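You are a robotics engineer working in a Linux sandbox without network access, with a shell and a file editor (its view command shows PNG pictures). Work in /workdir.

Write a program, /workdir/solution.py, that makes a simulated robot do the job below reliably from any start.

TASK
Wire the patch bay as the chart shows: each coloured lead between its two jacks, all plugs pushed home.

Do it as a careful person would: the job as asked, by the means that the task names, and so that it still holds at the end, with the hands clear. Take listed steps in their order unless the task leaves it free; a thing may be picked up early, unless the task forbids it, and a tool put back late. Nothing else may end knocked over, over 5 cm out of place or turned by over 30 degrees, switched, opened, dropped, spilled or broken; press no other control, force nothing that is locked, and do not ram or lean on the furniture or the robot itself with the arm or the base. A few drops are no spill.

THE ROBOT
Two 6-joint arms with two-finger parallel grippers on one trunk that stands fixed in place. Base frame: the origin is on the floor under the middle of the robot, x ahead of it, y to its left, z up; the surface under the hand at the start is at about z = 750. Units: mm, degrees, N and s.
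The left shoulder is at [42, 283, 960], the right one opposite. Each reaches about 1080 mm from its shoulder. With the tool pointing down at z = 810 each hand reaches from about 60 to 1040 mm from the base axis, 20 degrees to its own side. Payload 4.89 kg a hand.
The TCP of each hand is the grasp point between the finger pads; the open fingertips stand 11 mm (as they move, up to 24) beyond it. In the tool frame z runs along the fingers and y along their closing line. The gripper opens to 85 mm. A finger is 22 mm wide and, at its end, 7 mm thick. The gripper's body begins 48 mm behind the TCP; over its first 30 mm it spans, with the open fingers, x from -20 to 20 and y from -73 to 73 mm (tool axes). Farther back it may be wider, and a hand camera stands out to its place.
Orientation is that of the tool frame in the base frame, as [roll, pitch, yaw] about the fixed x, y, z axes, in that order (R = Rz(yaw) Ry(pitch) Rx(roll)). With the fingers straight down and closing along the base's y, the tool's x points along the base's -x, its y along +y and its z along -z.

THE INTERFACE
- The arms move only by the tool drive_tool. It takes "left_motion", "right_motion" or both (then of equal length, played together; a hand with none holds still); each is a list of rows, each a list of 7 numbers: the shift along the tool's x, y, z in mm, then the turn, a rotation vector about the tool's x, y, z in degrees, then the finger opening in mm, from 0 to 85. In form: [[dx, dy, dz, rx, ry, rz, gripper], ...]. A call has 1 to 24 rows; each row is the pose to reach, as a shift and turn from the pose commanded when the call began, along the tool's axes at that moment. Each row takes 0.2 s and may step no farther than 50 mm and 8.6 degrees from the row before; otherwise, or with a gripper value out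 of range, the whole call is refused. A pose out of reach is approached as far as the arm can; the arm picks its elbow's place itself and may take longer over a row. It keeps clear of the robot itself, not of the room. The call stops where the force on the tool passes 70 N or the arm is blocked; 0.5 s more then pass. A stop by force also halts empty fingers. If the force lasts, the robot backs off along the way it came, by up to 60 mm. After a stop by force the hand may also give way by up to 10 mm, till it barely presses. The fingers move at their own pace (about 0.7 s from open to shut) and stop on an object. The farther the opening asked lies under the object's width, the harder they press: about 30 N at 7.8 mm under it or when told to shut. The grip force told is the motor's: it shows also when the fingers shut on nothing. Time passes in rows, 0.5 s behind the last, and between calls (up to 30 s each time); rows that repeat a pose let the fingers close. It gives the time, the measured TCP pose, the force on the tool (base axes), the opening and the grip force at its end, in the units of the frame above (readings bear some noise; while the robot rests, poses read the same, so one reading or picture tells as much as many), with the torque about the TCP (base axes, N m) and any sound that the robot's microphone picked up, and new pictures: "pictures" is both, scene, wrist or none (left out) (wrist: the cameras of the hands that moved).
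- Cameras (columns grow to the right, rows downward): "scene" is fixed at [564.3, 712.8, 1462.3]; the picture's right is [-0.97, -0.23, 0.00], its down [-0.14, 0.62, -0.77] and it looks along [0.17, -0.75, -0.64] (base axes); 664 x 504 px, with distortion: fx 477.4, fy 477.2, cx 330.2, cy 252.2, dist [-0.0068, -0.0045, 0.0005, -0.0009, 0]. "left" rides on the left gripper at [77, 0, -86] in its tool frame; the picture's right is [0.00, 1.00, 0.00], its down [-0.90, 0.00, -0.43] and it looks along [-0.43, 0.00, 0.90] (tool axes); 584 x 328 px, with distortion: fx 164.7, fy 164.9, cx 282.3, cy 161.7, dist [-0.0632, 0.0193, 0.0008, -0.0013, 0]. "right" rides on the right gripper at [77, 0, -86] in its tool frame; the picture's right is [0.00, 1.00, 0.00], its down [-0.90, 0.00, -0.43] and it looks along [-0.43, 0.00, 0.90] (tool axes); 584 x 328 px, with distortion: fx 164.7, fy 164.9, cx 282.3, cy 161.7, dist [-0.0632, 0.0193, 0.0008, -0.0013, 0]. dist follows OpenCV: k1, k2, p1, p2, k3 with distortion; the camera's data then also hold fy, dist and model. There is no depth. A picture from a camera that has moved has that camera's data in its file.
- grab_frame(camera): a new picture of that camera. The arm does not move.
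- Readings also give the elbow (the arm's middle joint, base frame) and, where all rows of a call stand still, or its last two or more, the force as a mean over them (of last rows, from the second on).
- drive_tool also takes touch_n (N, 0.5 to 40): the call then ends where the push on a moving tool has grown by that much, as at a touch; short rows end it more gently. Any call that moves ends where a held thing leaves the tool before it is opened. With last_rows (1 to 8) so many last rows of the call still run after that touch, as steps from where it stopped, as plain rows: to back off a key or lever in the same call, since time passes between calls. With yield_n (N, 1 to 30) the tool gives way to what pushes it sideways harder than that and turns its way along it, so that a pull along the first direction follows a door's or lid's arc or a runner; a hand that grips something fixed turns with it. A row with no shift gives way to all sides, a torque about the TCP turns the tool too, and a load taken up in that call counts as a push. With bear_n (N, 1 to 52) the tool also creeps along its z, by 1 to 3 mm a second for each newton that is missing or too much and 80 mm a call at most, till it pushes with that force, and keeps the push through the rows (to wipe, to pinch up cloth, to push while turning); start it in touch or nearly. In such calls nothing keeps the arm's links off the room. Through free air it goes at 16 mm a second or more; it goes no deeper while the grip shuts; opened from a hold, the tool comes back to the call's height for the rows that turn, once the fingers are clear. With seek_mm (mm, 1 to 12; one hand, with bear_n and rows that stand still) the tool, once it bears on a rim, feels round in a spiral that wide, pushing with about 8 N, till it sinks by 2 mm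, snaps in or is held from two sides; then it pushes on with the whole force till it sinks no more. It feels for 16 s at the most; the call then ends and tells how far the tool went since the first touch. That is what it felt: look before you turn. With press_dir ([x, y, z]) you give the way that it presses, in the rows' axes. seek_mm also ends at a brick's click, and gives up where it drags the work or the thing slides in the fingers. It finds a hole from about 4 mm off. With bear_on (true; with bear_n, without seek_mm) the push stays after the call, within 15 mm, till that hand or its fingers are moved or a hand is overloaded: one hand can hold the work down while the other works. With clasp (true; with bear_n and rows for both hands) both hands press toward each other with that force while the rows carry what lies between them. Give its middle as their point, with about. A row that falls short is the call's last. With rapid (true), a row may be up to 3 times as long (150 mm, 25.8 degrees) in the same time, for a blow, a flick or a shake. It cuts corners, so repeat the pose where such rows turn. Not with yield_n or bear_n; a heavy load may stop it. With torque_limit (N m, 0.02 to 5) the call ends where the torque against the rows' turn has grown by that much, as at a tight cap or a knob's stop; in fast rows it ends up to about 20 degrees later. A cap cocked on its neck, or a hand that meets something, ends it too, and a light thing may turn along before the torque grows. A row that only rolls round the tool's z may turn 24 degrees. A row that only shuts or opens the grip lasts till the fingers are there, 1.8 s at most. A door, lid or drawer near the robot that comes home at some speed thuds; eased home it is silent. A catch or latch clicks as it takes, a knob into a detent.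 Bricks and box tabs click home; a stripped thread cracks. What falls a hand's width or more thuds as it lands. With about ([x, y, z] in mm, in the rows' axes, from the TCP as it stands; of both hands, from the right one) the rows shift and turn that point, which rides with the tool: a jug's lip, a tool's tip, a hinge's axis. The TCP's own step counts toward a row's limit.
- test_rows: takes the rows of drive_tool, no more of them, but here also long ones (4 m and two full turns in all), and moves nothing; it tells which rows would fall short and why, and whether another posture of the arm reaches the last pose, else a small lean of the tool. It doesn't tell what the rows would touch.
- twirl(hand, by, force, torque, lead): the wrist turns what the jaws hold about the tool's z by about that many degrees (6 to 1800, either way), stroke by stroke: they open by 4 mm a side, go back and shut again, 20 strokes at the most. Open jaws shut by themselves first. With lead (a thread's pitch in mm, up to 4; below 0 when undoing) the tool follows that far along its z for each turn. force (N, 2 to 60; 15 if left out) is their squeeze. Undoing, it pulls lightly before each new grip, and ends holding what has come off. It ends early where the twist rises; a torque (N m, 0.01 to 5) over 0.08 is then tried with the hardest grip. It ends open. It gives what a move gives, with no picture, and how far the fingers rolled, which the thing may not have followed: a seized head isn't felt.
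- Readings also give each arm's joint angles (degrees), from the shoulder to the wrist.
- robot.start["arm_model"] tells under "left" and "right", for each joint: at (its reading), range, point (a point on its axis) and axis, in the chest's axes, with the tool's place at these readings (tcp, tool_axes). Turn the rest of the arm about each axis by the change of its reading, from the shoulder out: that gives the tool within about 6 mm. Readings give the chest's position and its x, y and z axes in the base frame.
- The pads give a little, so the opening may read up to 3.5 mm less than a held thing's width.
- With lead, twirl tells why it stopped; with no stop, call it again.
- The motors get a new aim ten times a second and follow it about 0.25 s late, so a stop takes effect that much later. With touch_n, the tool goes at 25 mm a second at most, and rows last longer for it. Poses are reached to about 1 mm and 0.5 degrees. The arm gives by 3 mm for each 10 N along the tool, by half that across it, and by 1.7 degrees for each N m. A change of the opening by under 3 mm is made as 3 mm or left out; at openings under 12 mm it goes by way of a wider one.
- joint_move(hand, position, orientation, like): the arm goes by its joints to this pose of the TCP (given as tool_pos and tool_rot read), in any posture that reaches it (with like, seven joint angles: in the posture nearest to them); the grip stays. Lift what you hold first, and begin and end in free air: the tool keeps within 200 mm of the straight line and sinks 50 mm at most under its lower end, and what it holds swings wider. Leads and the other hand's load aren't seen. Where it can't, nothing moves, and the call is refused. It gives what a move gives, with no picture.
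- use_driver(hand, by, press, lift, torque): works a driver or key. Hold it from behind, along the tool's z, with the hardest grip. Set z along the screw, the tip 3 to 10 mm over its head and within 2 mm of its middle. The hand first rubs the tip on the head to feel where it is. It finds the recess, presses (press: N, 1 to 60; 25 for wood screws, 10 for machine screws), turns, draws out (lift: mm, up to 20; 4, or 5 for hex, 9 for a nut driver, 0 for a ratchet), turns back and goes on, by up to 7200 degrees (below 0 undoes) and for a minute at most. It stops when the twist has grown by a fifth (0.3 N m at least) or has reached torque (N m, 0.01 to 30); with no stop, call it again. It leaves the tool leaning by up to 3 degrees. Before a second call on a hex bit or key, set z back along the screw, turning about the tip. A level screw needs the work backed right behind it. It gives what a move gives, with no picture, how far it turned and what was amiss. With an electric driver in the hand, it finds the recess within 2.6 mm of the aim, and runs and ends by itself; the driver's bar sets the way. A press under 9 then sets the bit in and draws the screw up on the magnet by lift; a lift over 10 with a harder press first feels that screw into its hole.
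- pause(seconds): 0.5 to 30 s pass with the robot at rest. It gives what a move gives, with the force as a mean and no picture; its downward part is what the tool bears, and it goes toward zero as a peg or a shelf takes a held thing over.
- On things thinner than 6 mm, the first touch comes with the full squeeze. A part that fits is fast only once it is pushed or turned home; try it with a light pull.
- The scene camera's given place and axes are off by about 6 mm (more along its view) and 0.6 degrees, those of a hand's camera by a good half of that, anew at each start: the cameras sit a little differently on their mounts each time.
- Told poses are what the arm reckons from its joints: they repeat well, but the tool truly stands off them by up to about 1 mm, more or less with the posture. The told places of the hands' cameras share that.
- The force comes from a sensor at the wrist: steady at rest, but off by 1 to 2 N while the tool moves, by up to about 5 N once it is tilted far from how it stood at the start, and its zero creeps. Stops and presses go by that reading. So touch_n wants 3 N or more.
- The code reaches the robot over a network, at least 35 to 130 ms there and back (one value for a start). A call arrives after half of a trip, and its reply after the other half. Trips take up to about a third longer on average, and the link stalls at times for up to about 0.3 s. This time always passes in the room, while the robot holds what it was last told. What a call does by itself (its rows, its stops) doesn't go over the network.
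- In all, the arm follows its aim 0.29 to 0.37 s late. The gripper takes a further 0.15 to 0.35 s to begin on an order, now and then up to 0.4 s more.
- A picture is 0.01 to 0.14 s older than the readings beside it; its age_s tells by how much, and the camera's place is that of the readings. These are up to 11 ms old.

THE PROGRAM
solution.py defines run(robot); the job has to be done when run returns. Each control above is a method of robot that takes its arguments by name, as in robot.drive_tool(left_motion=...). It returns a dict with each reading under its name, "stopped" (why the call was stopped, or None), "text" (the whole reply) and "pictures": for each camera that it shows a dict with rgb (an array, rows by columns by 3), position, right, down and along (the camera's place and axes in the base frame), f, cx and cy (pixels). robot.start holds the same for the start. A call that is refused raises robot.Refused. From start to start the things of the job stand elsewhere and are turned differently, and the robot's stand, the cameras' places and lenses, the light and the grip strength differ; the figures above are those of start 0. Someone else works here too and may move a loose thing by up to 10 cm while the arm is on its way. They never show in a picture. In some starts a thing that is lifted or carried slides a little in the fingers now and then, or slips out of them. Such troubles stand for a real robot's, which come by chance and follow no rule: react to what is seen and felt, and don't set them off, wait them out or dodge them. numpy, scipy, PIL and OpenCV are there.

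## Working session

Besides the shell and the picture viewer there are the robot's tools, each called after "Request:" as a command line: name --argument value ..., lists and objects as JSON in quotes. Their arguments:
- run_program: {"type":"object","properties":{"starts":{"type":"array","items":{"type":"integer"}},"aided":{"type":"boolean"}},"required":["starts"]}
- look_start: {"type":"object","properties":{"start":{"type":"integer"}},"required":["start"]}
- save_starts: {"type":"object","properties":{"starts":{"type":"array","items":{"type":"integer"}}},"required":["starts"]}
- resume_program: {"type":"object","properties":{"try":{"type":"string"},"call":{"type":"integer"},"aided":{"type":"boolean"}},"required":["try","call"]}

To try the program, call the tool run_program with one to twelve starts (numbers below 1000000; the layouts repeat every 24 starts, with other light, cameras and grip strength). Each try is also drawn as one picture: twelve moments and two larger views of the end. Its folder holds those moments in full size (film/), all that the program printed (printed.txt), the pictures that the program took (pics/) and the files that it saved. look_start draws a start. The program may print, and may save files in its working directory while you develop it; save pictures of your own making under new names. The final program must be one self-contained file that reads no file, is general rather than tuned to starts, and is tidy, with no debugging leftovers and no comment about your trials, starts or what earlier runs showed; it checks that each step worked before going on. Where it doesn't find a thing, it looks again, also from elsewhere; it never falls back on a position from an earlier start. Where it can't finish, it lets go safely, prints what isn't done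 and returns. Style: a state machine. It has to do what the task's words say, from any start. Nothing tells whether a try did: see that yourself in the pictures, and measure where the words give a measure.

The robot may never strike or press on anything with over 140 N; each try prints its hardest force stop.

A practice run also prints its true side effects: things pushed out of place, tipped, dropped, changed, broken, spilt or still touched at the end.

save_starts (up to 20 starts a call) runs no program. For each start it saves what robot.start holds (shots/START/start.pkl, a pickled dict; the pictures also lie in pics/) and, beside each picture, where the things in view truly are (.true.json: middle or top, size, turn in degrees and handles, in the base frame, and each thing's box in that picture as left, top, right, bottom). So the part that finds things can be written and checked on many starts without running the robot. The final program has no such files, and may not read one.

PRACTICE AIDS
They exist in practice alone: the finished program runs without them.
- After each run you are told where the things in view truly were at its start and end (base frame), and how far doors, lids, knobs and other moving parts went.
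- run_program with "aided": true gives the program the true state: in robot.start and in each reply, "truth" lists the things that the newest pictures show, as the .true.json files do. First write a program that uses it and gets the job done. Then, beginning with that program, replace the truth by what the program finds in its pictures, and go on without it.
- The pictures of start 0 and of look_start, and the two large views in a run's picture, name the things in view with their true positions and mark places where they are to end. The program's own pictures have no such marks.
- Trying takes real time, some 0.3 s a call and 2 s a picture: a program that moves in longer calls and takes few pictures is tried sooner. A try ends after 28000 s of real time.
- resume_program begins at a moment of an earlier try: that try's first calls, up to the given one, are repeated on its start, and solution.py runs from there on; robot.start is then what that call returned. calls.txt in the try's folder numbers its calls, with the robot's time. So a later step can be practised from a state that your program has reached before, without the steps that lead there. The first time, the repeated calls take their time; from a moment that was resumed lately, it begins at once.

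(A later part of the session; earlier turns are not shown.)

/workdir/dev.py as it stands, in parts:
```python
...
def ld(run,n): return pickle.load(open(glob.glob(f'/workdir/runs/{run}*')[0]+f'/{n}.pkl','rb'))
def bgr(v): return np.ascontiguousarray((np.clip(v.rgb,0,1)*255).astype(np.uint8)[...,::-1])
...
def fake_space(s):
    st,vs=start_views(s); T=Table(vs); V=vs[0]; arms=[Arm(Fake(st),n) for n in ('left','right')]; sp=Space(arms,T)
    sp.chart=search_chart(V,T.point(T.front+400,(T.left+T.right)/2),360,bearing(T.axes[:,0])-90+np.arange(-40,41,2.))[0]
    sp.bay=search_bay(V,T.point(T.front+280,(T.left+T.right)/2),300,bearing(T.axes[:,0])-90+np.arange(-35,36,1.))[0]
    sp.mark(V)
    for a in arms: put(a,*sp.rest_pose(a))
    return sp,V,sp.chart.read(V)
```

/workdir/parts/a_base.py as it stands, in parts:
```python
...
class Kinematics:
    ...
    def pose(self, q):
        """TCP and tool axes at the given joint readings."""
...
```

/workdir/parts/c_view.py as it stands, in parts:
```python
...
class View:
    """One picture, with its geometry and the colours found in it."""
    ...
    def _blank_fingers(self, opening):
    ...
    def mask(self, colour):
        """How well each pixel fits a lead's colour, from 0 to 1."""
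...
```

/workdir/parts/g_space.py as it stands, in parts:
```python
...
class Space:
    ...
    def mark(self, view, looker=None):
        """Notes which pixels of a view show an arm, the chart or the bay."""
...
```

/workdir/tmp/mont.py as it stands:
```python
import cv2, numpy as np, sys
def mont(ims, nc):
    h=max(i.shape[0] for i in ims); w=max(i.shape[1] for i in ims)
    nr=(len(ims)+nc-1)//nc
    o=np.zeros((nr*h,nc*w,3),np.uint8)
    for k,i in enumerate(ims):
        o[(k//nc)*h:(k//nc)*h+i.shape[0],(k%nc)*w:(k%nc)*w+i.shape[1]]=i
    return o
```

```bash
cd /workdir && cat parts/g_space.py parts/h_plan.py
```

```text
# ------------------------------------------------------------ room to move in

BLOCKED = 1000.0


def penalty(gap, berth, limit=0.0):
    """Nothing for a gap that exceeds the limit by the berth, BLOCKED and more for one under the limit."""
    return 6.0 * ramp(gap, limit + berth, limit) ** 2 + (gap < limit) * (BLOCKED + 10.0 * (limit - gap))


class Clutter:
    """Beads that the hand must not touch, and beads of standing cords, which give way."""

    def __init__(self, rigid, soft):
        self.rigid, self.soft = np.concatenate([NO_BEADS, *rigid]), np.concatenate([NO_BEADS, *soft])
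        self.tree = cKDTree(np.concatenate([self.rigid[:, :3], self.soft[:, :3], [[0.0, 0.0, -1e4]]]))

    def plus(self, rigid=(), soft=()):
        return Clutter([self.rigid, *rigid], [self.soft, *soft])

    def distance(self, points, most):
        return np.minimum(self.tree.query(points, distance_upper_bound=most)[0], most)


class Space:
    """Everything that the arms must keep clear of, and what it costs to come near it."""

    def __init__(self, arms, table):
        self.arms, self.table = arms, table
        self.bay = self.chart = None
        self.lying = {}
        self.seated = {}
        self.loose = {}

    def jacks_of(self, colour):
        return [jack for jack, holder in self.seated.items() if holder == colour]

    def fixtures(self):
        """The bay and the chart; until they are found, a block over the middle of the table stands in for them."""
        if self.bay is None or self.chart is None:
            table = self.table
            return [table.block((table.front + 120, table.back), (table.right + 200, table.left - 200), (0.0, 280.0))]
        return [self.bay.box(), self.chart.box(12.0)]

    def clutter(self, without=None):
        rigid = [lead.beads for colour, lead in self.lying.items() if colour != without]
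        soft = []
        for colour in set(self.seated.values()) - {without}:
            plugs = [seated_plug(self.bay, jack) for jack in self.jacks_of(colour)]
            rigid += [plug.beads()[:6] for plug in plugs]
            if len(plugs) == 1 and colour in self.loose:
                plugs.append(self.loose[colour])
                rigid.append(self.loose[colour].beads())
            if len(plugs) == 2:
                soft.append(arch(*plugs))
        return Clutter(rigid, soft)

    def cost(self, arm, p, R, opening, clutter, berth=6.0, load=NO_BEADS):
        """The cost of each tool pose; `load` are the beads of a carried lead, in tool axes."""
        shape = np.broadcast_shapes(p.shape[:-1], R.shape[:-2])
        p, R = np.broadcast_to(p, shape + (3,)).reshape(-1, 3), np.broadcast_to(R, shape + (3, 3)).reshape(-1, 3, 3)
        _, room, joints = arm.kinematics.solve(p, R)
        cost = 2.0 * ramp(room, 15.0, 0.0) ** 2 + (room < 0) * (BLOCKED - 10.0 * room)
        reachable = np.flatnonzero(room >= 0)
        for k in range(0, len(reachable), 500):
            part = reachable[k:k + 500]
            cost[part] += (self._arm_cost(arm, p[part], R[part], joints[part], clutter)
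                           + self._hand_cost(p[part], R[part], hand_shape(opening), clutter, berth)
                           + self._load_cost(p[part], R[part], load, clutter))
        return cost.reshape(shape)

    def _arm_cost(self, arm, p, R, joints, clutter):
        balls, radii = link_balls(arm_links(arm.kinematics.base, joints, p, R))
        gap = np.min([box.distance(balls) - radii for box in self.table.surroundings() + self.fixtures()], axis=(0, 2))
        hand = np.stack([p - 20 * R[..., 2], p - 90 * R[..., 2], p + R @ (CAMERA_AT - [10, 0, 10])], 1)
        own = segment_distance(hand, joints[:, None, 0], joints[:, None, 1]).min(1) - 100.0
        other = next(a for a in self.arms if a is not arm)
        body = np.concatenate([link_balls(other.links)[0], [other.p, other.p - 80 * other.R[:, 2], other.p + other.R @ CAMERA_AT]])
        apart = cKDTree(body).query(np.concatenate([balls[:, 5:], hand], 1), distance_upper_bound=190.0)[0].min(1) - 125.0
        leads = (clutter.distance(balls[:, -13:], 90.0) - radii[-13:]).min(1)
        return penalty(np.min([gap, own, apart], axis=0), 22.0, 6.0) + 2 * ramp(leads, 30.0, 0.0) + 10 * ramp(leads, 5.0, -20.0)

    def _hand_cost(self, p, R, shape, clutter, berth):
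        corners = p[:, None] + shape.corners @ R.transpose(0, 2, 1)
        cost = penalty(corners[..., 2].min(1) - TABLE_Z, max(berth - 6.0, 0.01))
        middle = p - 55 * R[..., 2]
        gap = np.full(len(p), shape.FAR)
        for box in self.table.surroundings()[1:] + self.fixtures():
            near = box.distance(middle) < 135 + berth
            gap[near] = np.minimum(gap[near], box.distance(corners[near]).min(1, initial=shape.FAR))

        def gaps(things):
            inside = np.all((things[:, :3] > middle.min(0) - 170) & (things[:, :3] < middle.max(0) + 170), axis=1)
            local = (things[inside, :3] - p[:, None]).astype(np.float32) @ R.astype(np.float32)
            return shape.distance(local) - things[inside, 3], things[inside, 3]

        rims = beads(np.concatenate([box.rim(10.0) for box in self.fixtures()]), 0.0)
        cost += penalty(np.minimum(gap, gaps(rims)[0].min(1, initial=shape.FAR)), berth, 0.5)
        cost += penalty(gaps(clutter.rigid)[0].min(1, initial=shape.FAR), 2.0 + berth, -1.0)
        soft, radii = gaps(clutter.soft)
        return cost + (np.maximum(berth - soft, 0.0) / (2.0 + 1.5 * radii + berth)).sum(1)

    def _load_cost(self, p, R, load, clutter):
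        if len(load) == 0:
            return 0.0
        points = p[:, None] + load[:, :3] @ R.transpose(0, 2, 1)
        points = np.concatenate([points, points - UP * load[:, 3:]], 1)
        gap = np.min([box.distance(points) for box in self.table.surroundings()[1:] + self.fixtures()]
                     + [clutter.distance(points, 40.0) - 6.0, points[..., 2] - TABLE_Z], axis=0)
        return 0.4 * ramp(gap, 28.0, 0.0).sum(1) + 3.0 * ramp(self.table.margin(points).min(1), 20.0, -60.0)

    def route(self, arm, p, R, load=NO_BEADS, without=None, pace=1.0):
        """Poses that take the arm through free air to the given one."""
        clutter, kinematics, chance = self.clutter(without), arm.kinematics, np.random.default_rng(1)
        ends = [arm.q, kinematics.solve(p, R)[0]]

        def price(places, axes):
            return self.cost(arm, places, axes, arm.span, clutter, 16.0, load)

        def sweep(a, b, step, turn_step):
            places, axes = kinematics.pose(np.linspace(a, b, 121))
            turns = np.degrees(np.linalg.norm(np.diff(axes, axis=0), axis=(1, 2)) / np.sqrt(2))
            run = np.r_[0.0, np.cumsum(np.maximum(np.linalg.norm(np.diff(places, axis=0), axis=1) / step, turns / turn_step))]
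            t = np.interp(np.linspace(0, run[-1], int(run[-1]) + 2)[1:], run, np.linspace(0, 1, 121))
            return kinematics.pose(a + (b - a) * t[:, None])

        excused = price(arm.p, arm.R)

        @functools.lru_cache(maxsize=None)
        def leg(i, j):
            places, axes = sweep(nodes[i], nodes[j], 18.0, 6.0)
            cost = price(places, axes)
            if i == 0 and excused >= BLOCKED:
                cost = np.where((np.linalg.norm(places - arm.p, axis=1) < 90) & (cost < excused + 15), cost % BLOCKED / 20, cost)
            return cost.sum() + 0.06 * len(cost), cost.max()

        def stopovers(q, count):
            place, axes = kinematics.pose(q)
            shifted = np.array([place + UP * up - axes[:, 2] * back for up in (0, 50, 110, 200) for back in (0, 60, 120)][1:])
            tries = np.concatenate([kinematics.solve(shifted, np.broadcast_to(axes, (len(shifted), 3, 3)))[0],
                                    q + chance.uniform([-15, -35, -15, -25, -15, -30], [15, 0, 30, 25, 15, 30], (40, 6))])
            merit = -price(*kinematics.pose(tries)) - np.abs(tries - q).max(1) / 40
            return tries[merit > -BLOCKED][spread_out(kinematics.pose(tries)[0][merit > -BLOCKED], merit[merit > -BLOCKED], 60.0, count)]

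        nodes, best = ends, (0, 1)
        if leg(0, 1)[1] > 0.3:
            leaving, arriving = stopovers(ends[0], 7), stopovers(ends[1], 7)
            nodes = ends + list(leaving) + list(arriving)
            firsts = sorted([0, *range(2, 2 + len(leaving))], key=lambda i: leg(0, i)[0] if i else 0.0)
            lasts = sorted([1, *range(2 + len(leaving), len(nodes))], key=lambda j: leg(j, 1)[0] if j > 1 else 0.0)
            lowest = leg(0, 1)[0]
            for i, j in itertools.product(firsts, lasts):
                total = (leg(0, i)[0] if i else 0.0) + (leg(j, 1)[0] if j > 1 else 0.0)
                if total + np.abs(nodes[i] - nodes[j]).max() / 100 < lowest - 0.5 and total + leg(i, j)[0] < lowest:
                    lowest, best = total + leg(i, j)[0], tuple(dict.fromkeys((0, i, j, 1)))
        legs = list(zip(best, best[1:]))
        note("    route", arm.name, best, [np.round(leg(i, j), 1).tolist() for i, j in legs])  #D
        if max(leg(i, j)[1] for i, j in legs) >= BLOCKED:
            raise Setback("no free way was found")
        places, axes = map(np.concatenate, zip(*(sweep(nodes[i], nodes[j], 40.0 * pace, 7.4 * pace) for i, j in legs)))
        places[-1], axes[-1] = p, R
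        return places, axes

    def viewpoint(self, arm, points, distances, elevations, taken=(), clutter=None):
        """A pose from which the hand camera shows the points, unlike the views taken: (cost, place, axes)."""
        clutter = clutter or self.clutter()
        points = points[spread_out(points, np.linalg.norm(points - points.mean(0), axis=1), np.ptp(points, axis=0).max() / 4, 12)]
        target = points.mean(0)
        around = np.array([heading(azimuth) * np.cos(np.radians(elevation)) + UP * np.sin(np.radians(elevation))
                           for azimuth in np.arange(0.0, 360.0, 20.0) for elevation in elevations])
        eyes = target + np.concatenate([around * distance for distance in distances])
        sight = unit(target - eyes)
        R = frame(sight, UP)[:, None] @ spin(UP * np.arange(0.0, 360.0, 45.0)[:, None]) @ spin([0.0, CAMERA_TILT - 18.0, 0.0])
        p = eyes[:, None] - R @ CAMERA_AT

        local = ((points - p[..., None, :]) @ R - CAMERA_AT) @ CAMERA_AXES
        x, y = np.abs(local[..., 0] / local[..., 2]), local[..., 1] / local[..., 2]
        framed = (x < 1.3) & (y > -0.88) & (y < np.minimum(0.8, 0.55 * np.maximum(x - 0.2, 0.0)))
        ways = unit(eyes[:, None] - points)
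        before = points[:, None] + ways[:, :, None] * np.arange(16.0, 130.0, 6.0)[:, None]
        behind = points[:, None] - ways[:, :, None] * np.arange(0.0, 240.0, 15.0)[:, None]
        hidden = 0.7 * ramp(clutter.distance(before, 20.0).min(-1), 14.0, 6.0)
        if self.bay is not None and self.chart is not None:
            on_chart = (self.chart.box(5.0).distance(behind) < 0) & (behind[..., 2] > TABLE_Z)
            hidden = np.max([hidden, on_chart.any(-1), *((box.distance(before) < 0).any(-1) for box in self.fixtures())], axis=0)
        cost = 10.0 * (1 - framed * (1 - hidden[:, None])).mean(-1) + np.linalg.norm(eyes - target, axis=1)[:, None] / 60
        cost += np.abs(arm.kinematics.solve(p, R)[0] - arm.q).max(-1) / 90
        for view in taken:
            place, axes = view.pose()
            apart = angle_between(sight, target - place)
            cost += 7.0 * ramp(np.minimum(apart, 180 - apart), 65.0, 5.0)[:, None] ** 2
            cost += ramp(angle_between(R[..., 1], axes[:, 0]), 90.0, 0.0)
        cost += self.cost(arm, p, R, OPEN, clutter, 18.0)
        best = np.unravel_index(np.argmin(cost), cost.shape)
        return cost[best], p[best], R[best]

    def rest_pose(self, arm):
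        """Drawn back with the fingers down, as far from the middle of the table as the room allows."""
        middle = self.table.point(self.table.front + 200, (self.table.left + self.table.right) / 2)
        ahead = heading(bearing(middle - arm.kinematics.base) + np.arange(-75.0, 76.0, 5.0))
        p = flat(arm.kinematics.base) + 400 * ahead + UP * 1130.0
        R = frame(-UP, -ahead)
        cost = self.cost(arm, p, R, 85.0, self.clutter(), 30.0) - np.linalg.norm(p - middle, axis=1) / 100
        cost += 5.0 * ramp(np.abs(bearing(ahead)), 35.0, 55.0)
        return p[np.argmin(cost)], R[np.argmin(cost)]

    def mark(self, view, looker=None):
        """Notes which pixels of a view show an arm, the chart or the bay."""
        directions = sphere(30)
        for arm in self.arms:
            if arm is not looker:
                for a, b, radius, _ in arm.links + [(arm.p, arm.p - 150 * arm.R[:, 2], 45.0, 0)]:
                    body = np.linspace(a, b, 5)[:, None] + radius * directions
                    view.clear *= 1 - view.cover(body.reshape(-1, 3))
        if self.chart is not None:
            view.on_chart = view.cover(self.chart.box(4.0).rim(10.0))
        if self.bay is not None:
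            top = self.bay.box().rim(10.0)
            view.on_bay = view.cover(np.concatenate([top, top - UP * BAY_HEIGHT]), 1)
        return view


# --------------------------------------------------------------------- grasps

PAD_CORNER = np.array([-11.0, 0.0, 23.7])
SLANTS = {35.0: 0.0, 45.0: 1.0, 28.0: 1.0}
LEANS = np.arange(0.0, 360.0, 15.0)
SKIM = 8.0
HOVER = 75.0
PLUG_GAP = 42.0


def grasp_pose(centre, axis, inward, slant, depth):
    """The pose that pinches a rod with the tool's z at `slant` to it and a pad's corner `depth` past its axis."""
    s = np.radians(slant)
    R = frame(axis * np.cos(s) + inward * np.sin(s), axis)
    return centre + inward * depth + axis * (11.0 - 22.0 * np.sin(s)) - R @ PAD_CORNER, R


def backed_off(p, R, share=1.0):
    """Where the hand stands before it goes in for a grasp, and after it has let go."""
    return p + share * (20.0 * UP - 45.0 * R[..., 2])


def approach_cost(space, arm, p, R, opening, clutter, berth=6.0):
    return np.max([space.cost(arm, backed_off(p, R, share), R, opening, clutter, berth) for share in (0.0, 0.3, 0.65, 1.0)], axis=0)


class Hold:
    """How a plug sits in the hand."""

    def __init__(self, slant, depth):
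        p, R = grasp_pose(np.zeros(3), -UP, heading(0.0), slant, depth)
        self.centre, self.axis = -R.T @ p, -R.T @ UP

    @property
    def tip(self):
        return self.centre + TIP * self.axis

    def plug(self, arm):
        return Plug(arm.p + arm.R @ self.centre, arm.R @ self.axis)

    def upright(self, tips, leans):
        """Poses that hold the plug upright with its tip at the given places, the hand leaning the given ways."""
        R = frame(-UP, heading(leans)) @ frame(self.axis, [1.0, 0.0, 0.0]).T
        return tips - R @ self.tip, R


@dataclasses.dataclass
class Grasp:
    """One way to pinch a plug or, where there is no plug, a cord."""
    arm: Arm
    plug: Plug
    centre: np.ndarray
    axis: np.ndarray
    inward: np.ndarray
    slant: float
    depth: float
    opening: float = OPEN
    mirrored: bool = False
    cost: float = 0.0

    def pose(self):
        p, R = grasp_pose(self.centre, self.axis, self.inward, self.slant, self.depth)
        return p, R * [-1.0, -1.0, 1.0] if self.mirrored else R

    def onto(self, plug):
        """The same grasp on the plug as it was seen anew."""
        axis = plug.axis * np.sign(self.axis @ self.plug.axis)
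        depth = min(self.depth, plug.centre[2] - TABLE_Z - 1.0) if self.inward[2] < -0.9 else self.depth
        return dataclasses.replace(self, plug=plug, centre=plug.centre, axis=axis, inward=frame(axis, self.inward)[:, 0], depth=depth)


def feasible(space, grasps, clutter):
    """Those of one arm's grasps that can be reached, with their costs; the fingers open less where room is short."""
    p, R = map(np.array, zip(*(grasp.pose() for grasp in grasps)))
    wide, narrow = (approach_cost(space, grasps[0].arm, p, R, opening, clutter) for opening in (OPEN, NARROW))
    return [dataclasses.replace(grasp, opening=OPEN if a <= b else NARROW, cost=grasp.cost + min(a, b))
            for grasp, a, b in zip(grasps, wide, narrow + 2.0) if min(a, b) < BLOCKED]


def beside(own, centre, axis, ahead, behind):
    """A lead's beads without those that belong between the fingers."""
    return own[segment_distance(own[:, :3], centre + ahead * axis, centre - behind * axis) > 9.0]


def wiring_grasps(space, arm, plug, clutter, slants=SLANTS):
    """Grasps from which the plug can be pushed into a jack."""
    down = frame(plug.axis, [1e-3, 0.0, -1.0])[:, 0]
    ways = [(down, 6.0, 0.5)] + [(spin(plug.axis * roll) @ down, 9.0, 0.0) for roll in LEANS]
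    return feasible(space, [Grasp(arm, plug, plug.centre, plug.axis, inward, slant, depth, cost=extra + SLANTS[slant])
                            for slant in slants for inward, depth, extra in ways], clutter)


def carrying_grasps(space, arm, lead, others):
    """Grasps by which a lead on the table can be laid somewhere else."""
    rods = [(plug, plug.centre, plug.axis, 0.0) for plug in lead.plugs]
    cord = lead.cord[lead.cord[:, 3] < 4.5, :3]
    for point in cord[::2]:
        near = flat(cord[np.linalg.norm(cord - point, axis=1) < 17.0] - point)
        _, spread, axes = np.linalg.svd(near - near.mean(0))
        if len(near) > 3 and spread[1] < 0.3 * spread[0] and np.linalg.norm(near.mean(0)) < 5.0:
            rods.append((None, point, axes[0], 3.0))
    found = []
    for plug, centre, axis, extra in rods:
        down = frame(axis, -UP)[:, 0]
        depth = min(centre[2] - TABLE_Z - 1.0, 9.0 if plug else 13.0)
        extra += 0.0 if plug else 3.0 * ramp(depth, 8.0, 2.0)
        grasps = [Grasp(arm, plug, centre, sign * axis, down, slant, depth, mirrored=mirrored, cost=extra + abs(slant - 65.0) / 40)
                  for sign in (1, -1) for slant, mirrored in ((32, False), (42, False), (55, False), (70, False), (90, False), (58, True), (72, True))]
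        own = beside(lead.beads, centre, axis, *((TIP, 60.0) if plug else (28.0, 28.0)))
        found += feasible(space, grasps, others.plus([own]))
    return found


# ------------------------------------------------------- plans at the patch bay

def seating_cost(space, arm, hold, jack, clutter, heights):
    """For each lean, the cost of coming down over the jack, pushing the plug home and letting go."""
    p, R = hold.upright(space.bay.jack(jack) - UP * SHAFT, LEANS)
    coming = [space.cost(arm, p + UP * height, R, 14.0, clutter) for height in heights]
    return approach_cost(space, arm, p, R, NARROW, clutter) + 0.5 * np.max(coming, axis=0)


class Transfer:
    """The cheapest ways to skim a lead's second plug to its jack, round the leads that already stand."""

    def __init__(self, space, arm, hold, anchor, jack, clutter):
        self.hold = hold
        bay = space.bay
        cells = bay.jack(anchor) + np.array([bay.axes @ [PITCH / 2 * i, ROW_GAP / 4 * j, 0.0]
                                             for i in range(-15, 16) for j in range(-9, 10)])
        reach = max(115.0, np.linalg.norm(bay.jack(jack) - bay.jack(anchor)) + 25.0)
        self.cells = cells = cells[np.linalg.norm(cells - bay.jack(anchor), axis=1) < reach]
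        first = seated_plug(bay, anchor)
        clutter = clutter.plus([first.beads()[:6]], [beads(first.at(-np.arange(35.0, 100.0, 10.0)), 4.0)])
        final = seating_cost(space, arm, hold, jack, clutter, [SHAFT])
        self.to_go = np.full((len(cells), len(LEANS)), np.inf)
        if final.min() >= BLOCKED:
            return
        toward = angle_between(heading(LEANS), (bay.jack(anchor) - cells)[:, None] + 1e-6 * UP)
        cost = space.cost(arm, *hold.upright(cells[:, None] + UP * SKIM, LEANS), 14.0, clutter) + 5.0 * ramp(toward, 90.0, 20.0)
        cost += 25.0 * ramp(np.linalg.norm(cells - bay.jack(anchor), axis=1), 32.0, 16.0)[:, None]
        for colour in set(space.seated.values()):
            ends = [bay.jack(j) for j in space.jacks_of(colour)]
            if len(ends) == 2:
                cost += (25.0 * ramp(segment_distance(cells, *ends), 24.0, 13.0))[:, None]
        index = np.arange(cost.size).reshape(cost.shape)
        a, b = np.array(list(cKDTree(cells).query_pairs(27.0))).T
        steps = np.linalg.norm(cells[a] - cells[b], axis=1)[:, None] / 20.0 * np.ones(len(LEANS))
        starts = np.r_[index[a].ravel(), index.ravel()]
        ends = np.r_[index[b].ravel(), np.roll(index, 1, axis=1).ravel()]
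        weights = np.r_[steps.ravel(), np.full(cost.size, 0.8)] * (0.2 + 0.15 * (cost.ravel()[starts] + cost.ravel()[ends]))
        free = np.maximum(cost.ravel()[starts], cost.ravel()[ends]) < BLOCKED
        goal, landing = self.cell(bay.jack(jack)), final < BLOCKED
        graph = sparse.coo_matrix((np.r_[weights[free], 0.01 + (final + 0.5 * cost[goal])[landing]],
                                   (np.r_[starts[free], index[goal, landing]], np.r_[ends[free], [cost.size] * landing.sum()])),
                                  shape=(cost.size + 1,) * 2)
        to_go, self.onward = csgraph.dijkstra(graph.tocsr(), False, cost.size, return_predecessors=True)
        self.to_go = to_go[:-1].reshape(cost.shape) + 0.5 * cost

    def cell(self, points):
        return np.argmin(np.linalg.norm(flat(self.cells - points[..., None, :]), axis=-1), axis=-1)

    def path(self, cell, lean):
        """The tip's places and the leans from the given state to the jack."""
        states = [cell * len(LEANS) + lean]
        while self.onward[states[-1]] != self.to_go.size:
            states.append(self.onward[states[-1]])
        cells, leans = np.divmod(states, len(LEANS))
        return self.cells[cells] + UP * SKIM, LEANS[leans]


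def lean_of(R, axis):
    """The way the hand leans once the plug it holds has been turned upright."""
    swing = unit(np.cross(axis, -UP)) * angle_between(axis, -UP)
    return bearing(spin(swing) @ -R[:, 2])


def nearest_lean(degrees):
    return np.rint(degrees / 15.0).astype(int) % len(LEANS)


def lift_for(plug):
    """The shift that takes a loose plug off the panel, or out of a jack, so that it can be turned upright."""
    way = -plug.axis if plug.axis[2] < -0.8 else UP
    return way * max(PANEL_Z + SKIM + TIP - plug.centre[2], 4.0) / way[2]


class Options:
    """What it costs to wire a lead, by arm, slant, first jack, the hand's lean and where the second plug then lands."""

    def __init__(self, space, colour, jacks):
        self.jacks = jacks
        clutter = space.clutter(colour)
        landings = PLUG_GAP * heading(LEANS)[:, None] + np.r_[[np.zeros(3)], 14.0 * heading(np.arange(0.0, 360.0, 60.0))]
        twist = np.abs(wrap(LEANS[:, None] - LEANS)) / 60.0
        self.first, self.second = {}, {}
        for jack, other in (jacks, jacks[::-1]):
            spots = space.bay.jack(jack) + landings
            follow_up = []
            for arm in space.arms:
                transfer = Transfer(space, arm, Hold(35.0, 9.0), jack, other, clutter)
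                to_go = np.minimum(transfer.to_go[transfer.cell(spots)], 60.0)
                follow_up.append((to_go[:, :, None] + twist).min(-1).mean(1).T)
                for slant in SLANTS:
                    self.first[arm, slant, jack] = seating_cost(space, arm, Hold(slant, 6.0), jack, clutter, [SHAFT, 65.0, SHAFT + HOVER])
            column = spots[:, 0, None] + UP * np.arange(20.0, 150.0, 15.0)[:, None]
            crowded = 10.0 * ramp(clutter.distance(column, 40.0).min(1), 30.0, 8.0)
            off_panel = 2.0 * ramp(space.bay.box().distance(spots[:, 0] - UP * 20.0), -12.0, 0.0)
            for arm, own in zip(space.arms, follow_up):
                self.second[arm, jack] = np.minimum(own, np.min(follow_up, axis=0) + 2.0) + crowded + off_panel

    def best(self, arm, slant, side):
        """(cost, jack, lean) with the second plug hanging `side` degrees round from the way the hand leans."""
        leans = np.arange(len(LEANS))
        costs = np.array([self.first[arm, slant, jack] + self.second[arm, jack][leans, nearest_lean(LEANS + side)]
                          for jack in self.jacks])
        row, lean = np.unravel_index(np.argmin(costs), costs.shape)
        return costs[row, lean], self.jacks[row], LEANS[lean]


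def side_of(grasp, lead):
    """Where the rest of the lead hangs when the grasped plug is upright, in degrees round from the hand's lean."""
    others = [plug.centre for plug in lead.plugs if np.linalg.norm(plug.centre - grasp.centre) > 8.0]
    way = (others[0] if others else lead.middle) - grasp.centre
    outward = -grasp.inward
    return np.degrees(np.arctan2(way @ np.cross(outward, grasp.axis), way @ outward))


# ------------------------------------------------------------ laying a lead down

def shifted(points, pivot, turns, targets):
    """The points after each turn about the vertical through the pivot, with the pivot moved over each target."""
    return flat(targets)[:, None] + UP * pivot[2] + (points - pivot) @ turns.transpose(0, 2, 1)


def leading_plugs(lead):
    """The lead's plugs; where they were not made out, a guess at one from its stout end."""
    if lead.plugs:
        return lead.plugs
    stout = np.average(lead.beads[:, :3], axis=0, weights=lead.beads[:, 3] ** 4)
    return [Plug(flat(stout) + UP * LYING_Z, flat(stout - lead.middle))]


def free_places(space, colour, options):
    """Turns and targets that lay the lead in the clear, and their costs; with options, of wiring it from there."""
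    table, lead, clutter = space.table, space.lying[colour], space.clutter(colour)
    pivot = lead.middle
    spots = np.array([table.point(depth, side) for depth in np.arange(table.front + 45, table.front + 480, 25.0)
                      for side in np.arange(table.right + 150, table.left - 60, 40.0)])
    turns, targets = np.tile(spin(UP * LEANS[:, None]), (len(spots), 1, 1)), np.repeat(spots, len(LEANS), axis=0)
    sketch = lead.beads[spread_out(lead.beads[:, :3], np.linalg.norm(lead.beads[:, :3] - pivot, axis=1), 25.0, 20), :3]
    points = shifted(flat(sketch) + UP * LYING_Z, pivot, turns, targets)
    gap = np.min([box.distance(points) for box in space.fixtures()] + [table.margin(points) - 10.0], axis=(0, 2))
    gap[gap > 14.0] = np.minimum(gap[gap > 14.0], clutter.distance(points[gap > 14.0], 70.0).min(1) - 15.0)
    cost = penalty(gap, 35.0, 14.0) + np.linalg.norm(flat(targets - pivot), axis=1) / 400
    turns, targets, cost = turns[cost < BLOCKED], targets[cost < BLOCKED], cost[cost < BLOCKED]
    if options is None:
        along, across, _ = ((targets - space.bay.centre) @ space.bay.axes).T
        return turns, targets, cost + 6.0 * ramp(np.abs(along), 330.0, 230.0) * (across < 0)
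    ready = np.full(len(cost), BLOCKED)
    for arm, plug in itertools.product(space.arms, leading_plugs(lead)):
        grasp = Grasp(arm, plug, flat(plug.centre) + UP * LYING_Z, unit(flat(plug.axis)), -UP, 35.0, 6.0)
        wiring = options.best(arm, grasp.slant, side_of(grasp, lead))[0]
        open_to = np.flatnonzero(ready > wiring)
        centres = shifted(grasp.centre[None], pivot, turns[open_to], targets[open_to])[:, 0]
        axes = turns[open_to] @ grasp.axis
        taking = np.mean([np.minimum(space.cost(arm, *grasp_pose(centres + 10.0 * UP, axes @ spin(UP * swing), -UP, 35.0, 6.0), OPEN, clutter, 12.0),
                                     BLOCKED if swing == 0 else 12.0) for swing in (-18.0, 0.0, 18.0)], axis=0)
        ready[open_to] = np.minimum(ready[open_to], wiring + taking)
    return turns, targets, cost + ready


def plan_move(space, colour, options):
    """The best way to lay a lead somewhere else: (cost, grasp, place, axes), the last two for letting go."""
    lead, others = space.lying[colour], space.clutter(colour)
    turns, targets, costs = free_places(space, colour, options)
    order = np.argsort(costs)[:400]
    turns, targets, costs = turns[order], targets[order], costs[order]
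    best = (np.inf, None, None, None)
    for arm in space.arms:
        grasps = sorted(carrying_grasps(space, arm, lead, others), key=lambda grasp: grasp.cost)
        for grasp in grasps[:14]:
            if len(costs) == 0 or grasp.cost + costs[0] > best[0]:
                break
            laid = grasp.onto(Plug(flat(grasp.centre) + UP * LYING_Z, flat(grasp.plug.axis))) if grasp.plug else grasp
            p, R = laid.pose()
            places, axes = shifted(p[None] + 1.5 * UP, lead.middle, turns, targets)[:, 0], turns @ R
            total = grasp.cost + costs + np.maximum(*(space.cost(arm, places + UP * height, axes, OPEN, others) for height in (0.0, 110.0)))
            k = np.argmin(total)
            if total[k] < best[0]:
                best = (total[k], grasp, places[k], axes[k])
    return best
```

```bash
cd /workdir && cat dev.py && echo ------- && cat solution.py && echo ------- && cat exp.py | head -80 && echo ------ && cat tmp/t1.py && cat tmp/v.py && ls runs
```

```text
import glob,sys,pickle,json,time
def note(*a): print(*a)
for f in sorted(glob.glob('/workdir/parts/*.py')): exec(compile(open(f).read(),f,'exec'))
sys.path.insert(0,'/workdir/tmp')
from mont import mont
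np.set_printoptions(suppress=True,linewidth=160)
def start_views(s):
    st=pickle.load(open(f'/workdir/shots/{s}/start.pkl','rb'))
    return st,[View(Camera(n,st['pictures'][n]),st['pictures'][n],None if n=='scene' else 85) for n in ('scene','left','right')]
def ld(run,n): return pickle.load(open(glob.glob(f'/workdir/runs/{run}*')[0]+f'/{n}.pkl','rb'))
def bgr(v): return np.ascontiguousarray((np.clip(v.rgb,0,1)*255).astype(np.uint8)[...,::-1])
class Fake:
    def __init__(s,st): s.start=st
def put(arm,p,R):
    arm.read({arm.name+'_tool_pos':p,arm.name+'_tool_rot':Rotation.from_matrix(R).as_euler('xyz',degrees=True),arm.name+'_ft_force':[0,0,0],arm.name+'_gripper_width':28})
def fake_space(s):
    st,vs=start_views(s); T=Table(vs); V=vs[0]; arms=[Arm(Fake(st),n) for n in ('left','right')]; sp=Space(arms,T)
    sp.chart=search_chart(V,T.point(T.front+400,(T.left+T.right)/2),360,bearing(T.axes[:,0])-90+np.arange(-40,41,2.))[0]
    sp.bay=search_bay(V,T.point(T.front+280,(T.left+T.right)/2),300,bearing(T.axes[:,0])-90+np.arange(-35,36,1.))[0]
    sp.mark(V)
    for a in arms: put(a,*sp.rest_pose(a))
    return sp,V,sp.chart.read(V)
-------
import sys; sys.path.insert(0,'/workdir')
from exp import *
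def run(robot):
    t0=time.time(); log=open('log.txt','w')
    def P(*a): print(*a,file=log,flush=True)
    L,a=Arm(robot,'left'),Arm(robot,'right'); T,bay=rough(robot,[L,a]); bay.centre[2]=802
    mode={1117.1:'pat7',1079.3:'pat12',1084.4:'hard',1052.9:'twist'}[robot.start['left_tool_pos'][2]]
    jgo(L,np.array([450,450,1050.]),L.R)
    bay=survey(a,bay); u,v=bay.axes[:,0],bay.axes[:,1]; B=bay.axes
    def tr(): return plugs(robot.grab_frame(camera='left')['truth'],'red')
    c,ax=plugs(robot.start['truth'],'red')[0]
    th=np.radians(55)
    R=frame(ax*np.sin(th)-UP*np.cos(th), UP)
    corner=c.copy(); corner[2]=751
    p=corner-R@np.array([-11,0,23.7])-ax*1.5
    a.opening=30; jgo(a,p+UP*120,R,lift=10); a.line(p); a.settle(p,R); a.grip(0); P(mode,a.width,a.squeeze)
    a.line(p+UP*150)
    Lr=np.pi/2-th; R2=frame(-u*np.sin(Lr)-UP*np.cos(Lr),u)
    jgo(a,np.array([700,-200,980.]),R2)
    J=bay.jack((IN,6)); J[2]=802; jgo(a,J+UP*150,R2)
    for du,dv,tv,tu in [(0,0,0,0),(1.5,0,0,0),(0,-1.5,0,0),(0,0,2,1),(0,0,-2,-1),(0,0,4,0),(0,0,-4,0),(0,0,8,0),(0,0,-7,0),(0,0,0,3),(3,0,0,0),(-3,1,3,0)]:
        a.line(J+UP*80+u*10,R2)
        c,ax=min(tr(),key=lambda q:np.linalg.norm(q[0]-a.p))
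        ax=ax if ax[2]<0 else -ax
        tipT=a.R.T@(c+ax*TIP-a.p); axT=a.R.T@ax
        al=np.degrees(np.arctan2(axT[0],axT[2]))
        if not 20<al<50: P('lost',al); break
        Rn=frame(-u*np.sin(np.radians(al))-UP*np.cos(np.radians(al)),u)
        Rt=spin(v*tv+u*tu)@Rn; tipT[1]=0
        q=J+u*du+v*dv-Rt@tipT
        a.line(q+UP*4,Rt); a.settle(q+UP*4,Rt); a.drive([[0]*7]*2); f0=a.force.copy(); ts=a.reply['time_s']
        P('TEST',(du,dv,tv,tu),tipT.round(1),round(al,1))
        S={'done':False}
        tip=lambda: a.p+a.R@tipT
        depth=lambda: J[2]-tip()[2]
        def show(tag):
            P('   ',tag,((tip()-J)@B).round(1),'rot',(spin_of(a.R@Rn.T)@B).round(1),'F',((a.force-f0)@B).round(1),[l for l in a.reply['text'].split('\n') if 'heard' in l] or '')
            if 'snap' in a.reply['text']: S['done']=True
        def row(d,w=np.zeros(3),about=None):
            if about is not None: d=d+(spin(w)-np.eye(3))@(a.p-about)
            return [*map(float,a.R.T@d),*map(float,a.R.T@w),0.]
        def feel(push,n=12,twist=0):
            for k in range(n):
                if S['done']: return
                F=a.force-f0; d0=depth()
                d=flat(F)*.15-UP*np.clip((push-F[2])*.3,-2,3)
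                if twist and F[2]>.6*push: a.drive([row(d,UP*t*twist,tip()) for t in (1,1,-1,-1,0,0,0)])
                else: a.drive([row(d)]*2)
                show('s%d'%push); F=a.force-f0
                if F[2]>.75*push and depth()-d0<(.2 if twist else .35) and np.linalg.norm(flat(F))<2.5: return
        for pu,pv in [(0,0),(3,0),(-3,0),(0,3),(0,-3)]:
            if (pu,pv)!=(0,0): a.line(a.p+UP*4); a.line(q+UP*3+u*pu+v*pv,Rt)
            a.line(a.p-UP*13,Rt,step=1.5,touch_n=4); show('touch'); feel(6,4)
            if depth()>3.5: break
        if mode.startswith('pat'):
            push=int(mode[3:]); feel(push); best=depth(); at=np.zeros(3); bestat=at.copy(); ways=[v,-v,u,-u]; fails=0
            while not S['done'] and best<15 and fails<4:
                st=np.clip(11/max(best-6,1),1.5,3.5); w=ways[0]
                a.drive([row(UP*(depth()-4.5+(a.force-f0)[2]*.3))]*2)
                want=bestat+w*st; a.drive([row(np.zeros(3),want-at,J-UP*3)]*2); at=want; show('turn')
                feel(push)
                if depth()>best+.3: best=depth(); bestat=at.copy(); fails=0
                else: ways=ways[1:]+ways[:1]; fails+=1
            feel(28,14)
        if mode=='hard': feel(12); feel(20); feel(30,14)
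        if mode=='twist': feel(12,14,4); feel(26,14,4)
        feel(26,0)
        c,ax=min(tr(),key=lambda q:np.linalg.norm(q[0]-a.p))
        P('   => ',S['done'],'plug',((c-J)@B).round(1),round(angle_between(ax,-UP)),'t',round(a.reply['time_s']-ts,1))
        a.line(a.p+UP*45,step=5)
    print(time.time()-t0)
-------
from dev import *
def plugs(truth,col):
    out=[]
    for t in truth:
        if t['name']==col+' plug':
            y=np.radians(t['yaw']); ti=np.radians(t['tilt'])
            a=np.array([np.sin(y)*np.sin(ti),-np.cos(y)*np.sin(ti),-np.cos(ti)])
            out.append((np.array(t['centre'])-9*a,a))
    return out
def jgo(arm,p,R,lift=0):
    K=arm.kinematics; q0=K.solve(arm.p,arm.R)[0]; q1,room,_=K.solve(p,R)
    if room<0: print('NO IK',np.round(p),q1.round(),room); return False
    t=np.linspace(0,1,300)[:,None]; q=q0+(q1-q0)*t; q[:,1]-=lift*np.sin(np.pi*t[:,0])
    P,A=K.pose(q); keep=[];l=0
    for i in range(1,300):
        if i==299 or np.linalg.norm(P[i+1]-P[l])>42 or np.linalg.norm(spin_of(A[l].T@A[i+1]))>7.6: keep.append(i); l=i
    r=arm.follow(P[keep],A[keep])
    if r: print('stopped',r)
    return True
def snap(arm,name):
    o=arm.robot.grab_frame(camera=arm.name); pic=o['pictures'][arm.name]
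    d=dict(pic); d['truth']=o.get('truth'); d['width']=arm.width; d['p']=arm.p; d['R']=arm.R; d['cam']=arm.name
    pickle.dump(d,open(f'{name}.pkl','wb')); cv2.imwrite(f'{name}.png',pic['rgb'][...,::-1])
    v=View(arm.camera,pic,arm.width); v.truth=o.get('truth'); return v
def rough(robot,arms):
    st=robot.start; sc=Camera('scene',st['pictures']['scene'])
    vs=[View(sc,st['pictures']['scene'])]+[View(a.camera,st['pictures'][a.name],85) for a in arms]
    T=Table(vs); c=T.point(T.front+280,(T.left+T.right)/2,50)
    return T,search_bay(vs[0],c,300,bearing(T.axes[:,0])-90+np.arange(-35,36,1.))[0]
def survey(arm,bay,tag=''):
    u,v=bay.axes[:,0],bay.axes[:,1]; S=[]
    for k,(cu,cv,h,tu,tv,side) in enumerate([(30,-70,220,30,0,-v),(-40,-120,170,-20,30,-v),(190,-20,160,60,0,u),(0,-10,190,-40,0,u-.3*v),(60,-40,170,90,0,-u-v)]):
        if not jgo(arm,*aim_camera(bay.centre+cu*u+cv*v+h*UP,bay.centre+tu*u+tv*v,side)): continue
        V=snap(arm,f'{tag}bay{k}')
        if not S: bay=search_bay(V,bay.centre,30,bay.yaw+np.arange(-4,4.1,.5),1.)[0]
        s=sight_jacks(V,bay,7); S+=s; bay=fit_bay(S,bay,arm.camera); print(len(s),bay.centre.round(1),round(bay.yaw,2),arm.camera.mount.round(2))
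    return bay
------
from dev import *
for s in map(int,sys.argv[1:]):
    sp,V,w=fake_space(s); print('start',s,[a.p.round() for a in sp.arms],[a.q.round() for a in sp.arms])
    for order in (['red','blue','yellow','green','white','purple','orange'],['blue','red','yellow','white','green','orange','purple'],['orange','purple','green','white','yellow','red','blue'],['purple','orange','white','green','yellow','blue','red']):
        sp.seated={}; out=[]; t=time.time()
        for c in order:
            o=Options(sp,c,w[c])
            b=min(((*o.best(a,sl,side),a.name[0],sl,side) for a in sp.arms for sl in SLANTS for side in (-90,90)),key=lambda x:x[0]+SLANTS[x[4]])
            out.append(f'{c[:3]} {b[0]:.0f} {b[3]}{"OI"[b[1][0]]} {wrap(b[2]-sp.bay.yaw):.0f}/{b[4]:.0f}/{b[5]}')
            for j in w[c]: sp.seated[j]=c
        print('  ',' | '.join(out),round(time.time()-t,1))
import sys; sys.path.insert(0,'/workdir/tmp')
from mont import *
import glob
run=glob.glob('/workdir/runs/'+sys.argv[1]+'*')[0]; nc=int(sys.argv[2]); sc=float(sys.argv[3])
ims=[]
for n in sys.argv[4:]:
  for f in sorted(glob.glob(f'{run}/{n}.png')):
    i=cv2.resize(cv2.imread(f),None,fx=sc,fy=sc,interpolation=cv2.INTER_CUBIC if sc>1 else cv2.INTER_AREA); cv2.putText(i,f.split('/')[-1][:-4],(5,18),0,0.6,(0,255,255),2); ims.append(i)
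cv2.imwrite('/workdir/tmp/v.png',mont(ims,nc))
003_start1
004_start14
005_start14
006_start10
006_start23
006_start9
007_start14
007_start19
008_start14
008_start19
008_start2
008_start22
009_start14
009_start19
009_start2
009_start22
```

View /workdir/start0/pics/000_scene.png

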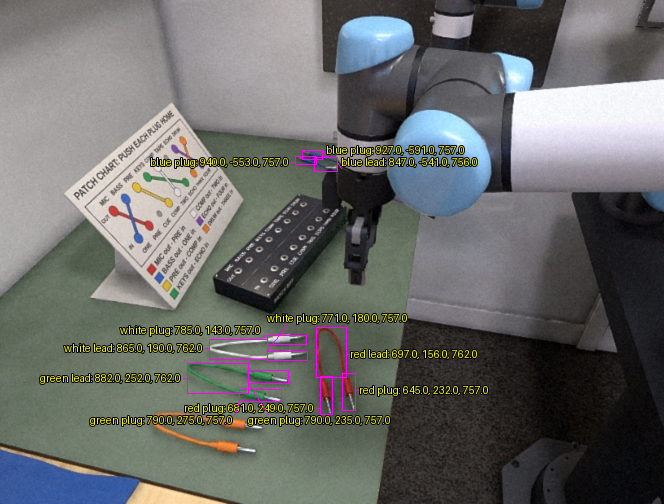

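```bash
cd /workdir && for d in runs/00[3-8]*; do echo $d: $(ls $d | tr '\n' ' ' | cut -c1-600); done; cat py; cat tmp/mont.py
```

```text
runs/003_start1: a0.pkl a0.png a1.pkl a1.png a2.pkl a2.png a3.pkl a3.png a4.pkl a4.png a5.pkl a5.png calls.txt film film.png pics printed.txt solution.py
runs/004_start14: bay0.pkl bay0.png bay1.pkl bay1.png bay2.pkl bay2.png bay3.pkl bay3.png calls.txt film film.png l0.pkl l0.png l1.pkl l1.png l2.pkl l2.png l3.pkl l3.png l4.pkl l4.png l5.pkl l5.png l6.pkl l6.png pics printed.txt r4.pkl r4.png r5.pkl r5.png r6.pkl r6.png r7.pkl r7.png s5.pkl s5.png s6.pkl s6.png solution.py
runs/005_start14: calls.txt film film.png l3.pkl l3.png l5.pkl l5.png l8.pkl l8.png pics printed.txt r0.png r1.png r2.png r3.png r4.png r5.png r6.png r7.png r8.png r9.png solution.py
runs/006_start10: bay0.pkl bay0.png bay1.pkl bay1.png bay2.pkl bay2.png bay4.pkl bay4.png calls.txt film film.png pics printed.txt solution.py
runs/006_start23: bay1.pkl bay1.png bay2.pkl bay2.png calls.txt film film.png pics printed.txt solution.py
runs/006_start9: bay1.pkl bay1.png bay2.pkl bay2.png bay4.pkl bay4.png calls.txt film film.png pics printed.txt solution.py
runs/007_start14: bay0.pkl bay0.png bay1.pkl bay1.png bay2.pkl bay2.png bay3.pkl bay3.png bay4.pkl bay4.png calls.txt film film.png held.pkl held.png pics printed.txt solution.py
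runs/007_start19: bay0.pkl bay0.png bay1.pkl bay1.png bay2.pkl bay2.png bay3.pkl bay3.png bay4.pkl bay4.png calls.txt film film.png held.pkl held.png pics printed.txt solution.py
runs/008_start14: bay0.pkl bay0.png bay1.pkl bay1.png bay2.pkl bay2.png bay3.pkl bay3.png bay4.pkl bay4.png calls.txt film film.png log.txt pics printed.txt solution.py
runs/008_start19: bay0.pkl bay0.png bay1.pkl bay1.png bay2.pkl bay2.png bay3.pkl bay3.png bay4.pkl bay4.png calls.txt film film.png log.txt pics printed.txt solution.py
runs/008_start2: bay1.pkl bay1.png bay2.pkl bay2.png bay4.pkl bay4.png calls.txt film film.png log.txt pics printed.txt solution.py
runs/008_start22: bay0.pkl bay0.png bay1.pkl bay1.png bay2.pkl bay2.png bay4.pkl bay4.png calls.txt film film.png log.txt pics printed.txt solution.py
#!/bin/bash
cd /workdir; PYTHONPATH=$PYTHONPATH:/workdir exec python3 "$@"
import cv2, numpy as np, sys
def mont(ims, nc):
    h=max(i.shape[0] for i in ims); w=max(i.shape[1] for i in ims)
    nr=(len(ims)+nc-1)//nc
    o=np.zeros((nr*h,nc*w,3),np.uint8)
    for k,i in enumerate(ims):
        o[(k//nc)*h:(k//nc)*h+i.shape[0],(k%nc)*w:(k%nc)*w+i.shape[1]]=i
    return o
```

```bash
cd /workdir && cat > tmp/t2.py <<'E'
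from dev import *
ims=[]
for f in ['runs/007_start14/held.png','runs/007_start19/held.png','runs/005_start14/r3.png','runs/005_start14/r5.png']:
    i=cv2.imread(f); ims.append(cv2.resize(i[60:230,190:380],None,fx=3,fy=3,interpolation=cv2.INTER_CUBIC))
cv2.imwrite('tmp/v.png',mont(ims,2))
E
./py tmp/t2.py
```

```text
(no output)
```

View /workdir/tmp/v.png

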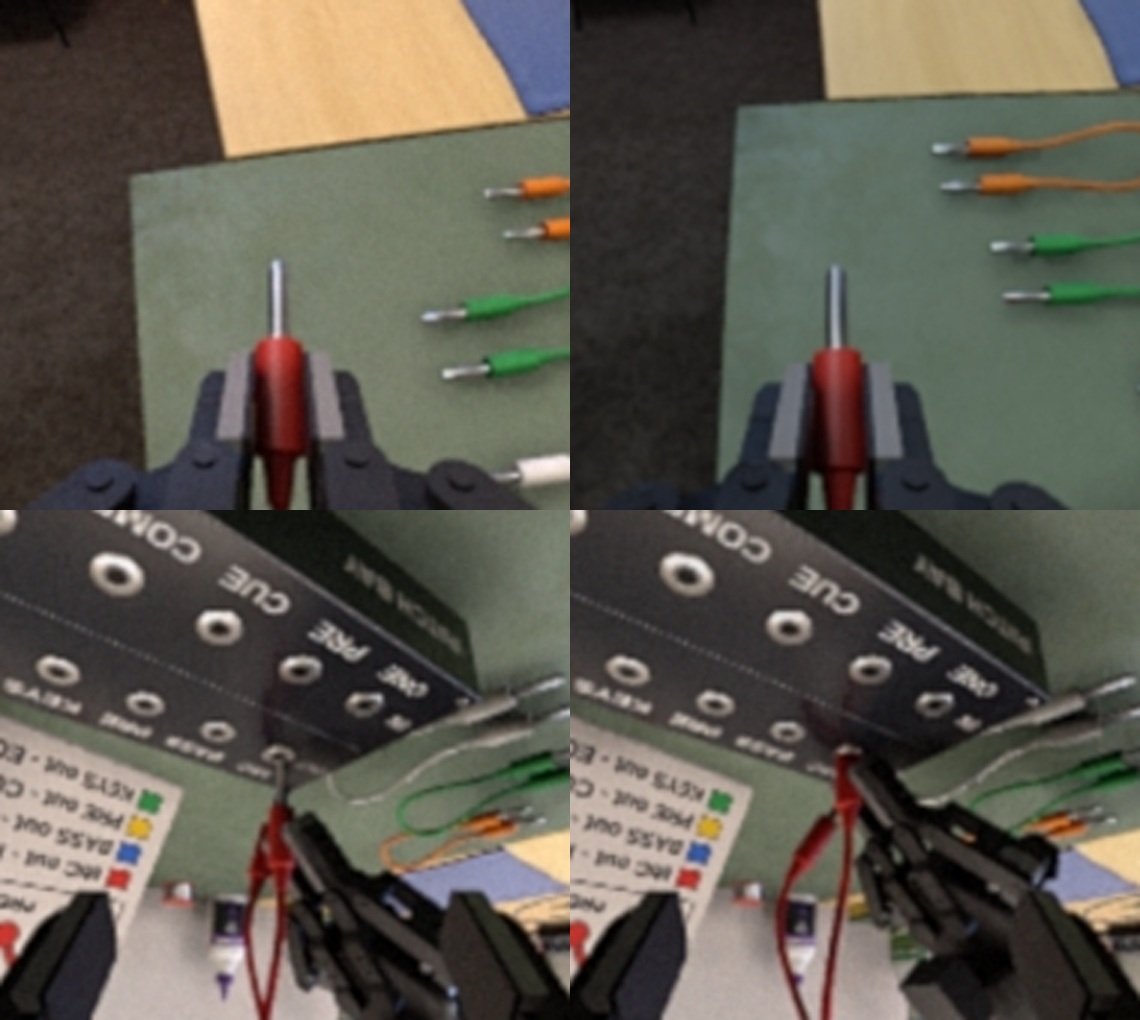

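```bash
cd /workdir && cat > tmp/t3.py <<'E'
from dev import *
from exp import plugs
sp,SV,w=fake_space(1)
ds=[ld('003',f'a{k}') for k in range(6)]
print(ds[0].keys())
cam=sp.arms[0].camera
vs=[sp.mark(View(cam,d,85),sp.arms[0]) for d in ds[:5]]
for v in vs: v.clear[:]=1; v._blank_fingers(85); print(v.pose()[0].round())
cv2.imwrite('tmp/v.png',mont([bgr(v) for v in vs]+[cv2.cvtColor((vs[1].mask('white')*255).astype(np.uint8),cv2.COLOR_GRAY2BGR)],2))
E
./py tmp/t3.py
```

```text
dict_keys(['position', 'right', 'down', 'along', 'f', 'cx', 'cy', 'fy', 'dist', 'model', 'age_s', 'rgb', 'state', 'truth'])
[804. 210. 952.]
[809. 210. 901.]
[808. 202. 905.]
[806. 193. 906.]
[805. 183. 906.]
```

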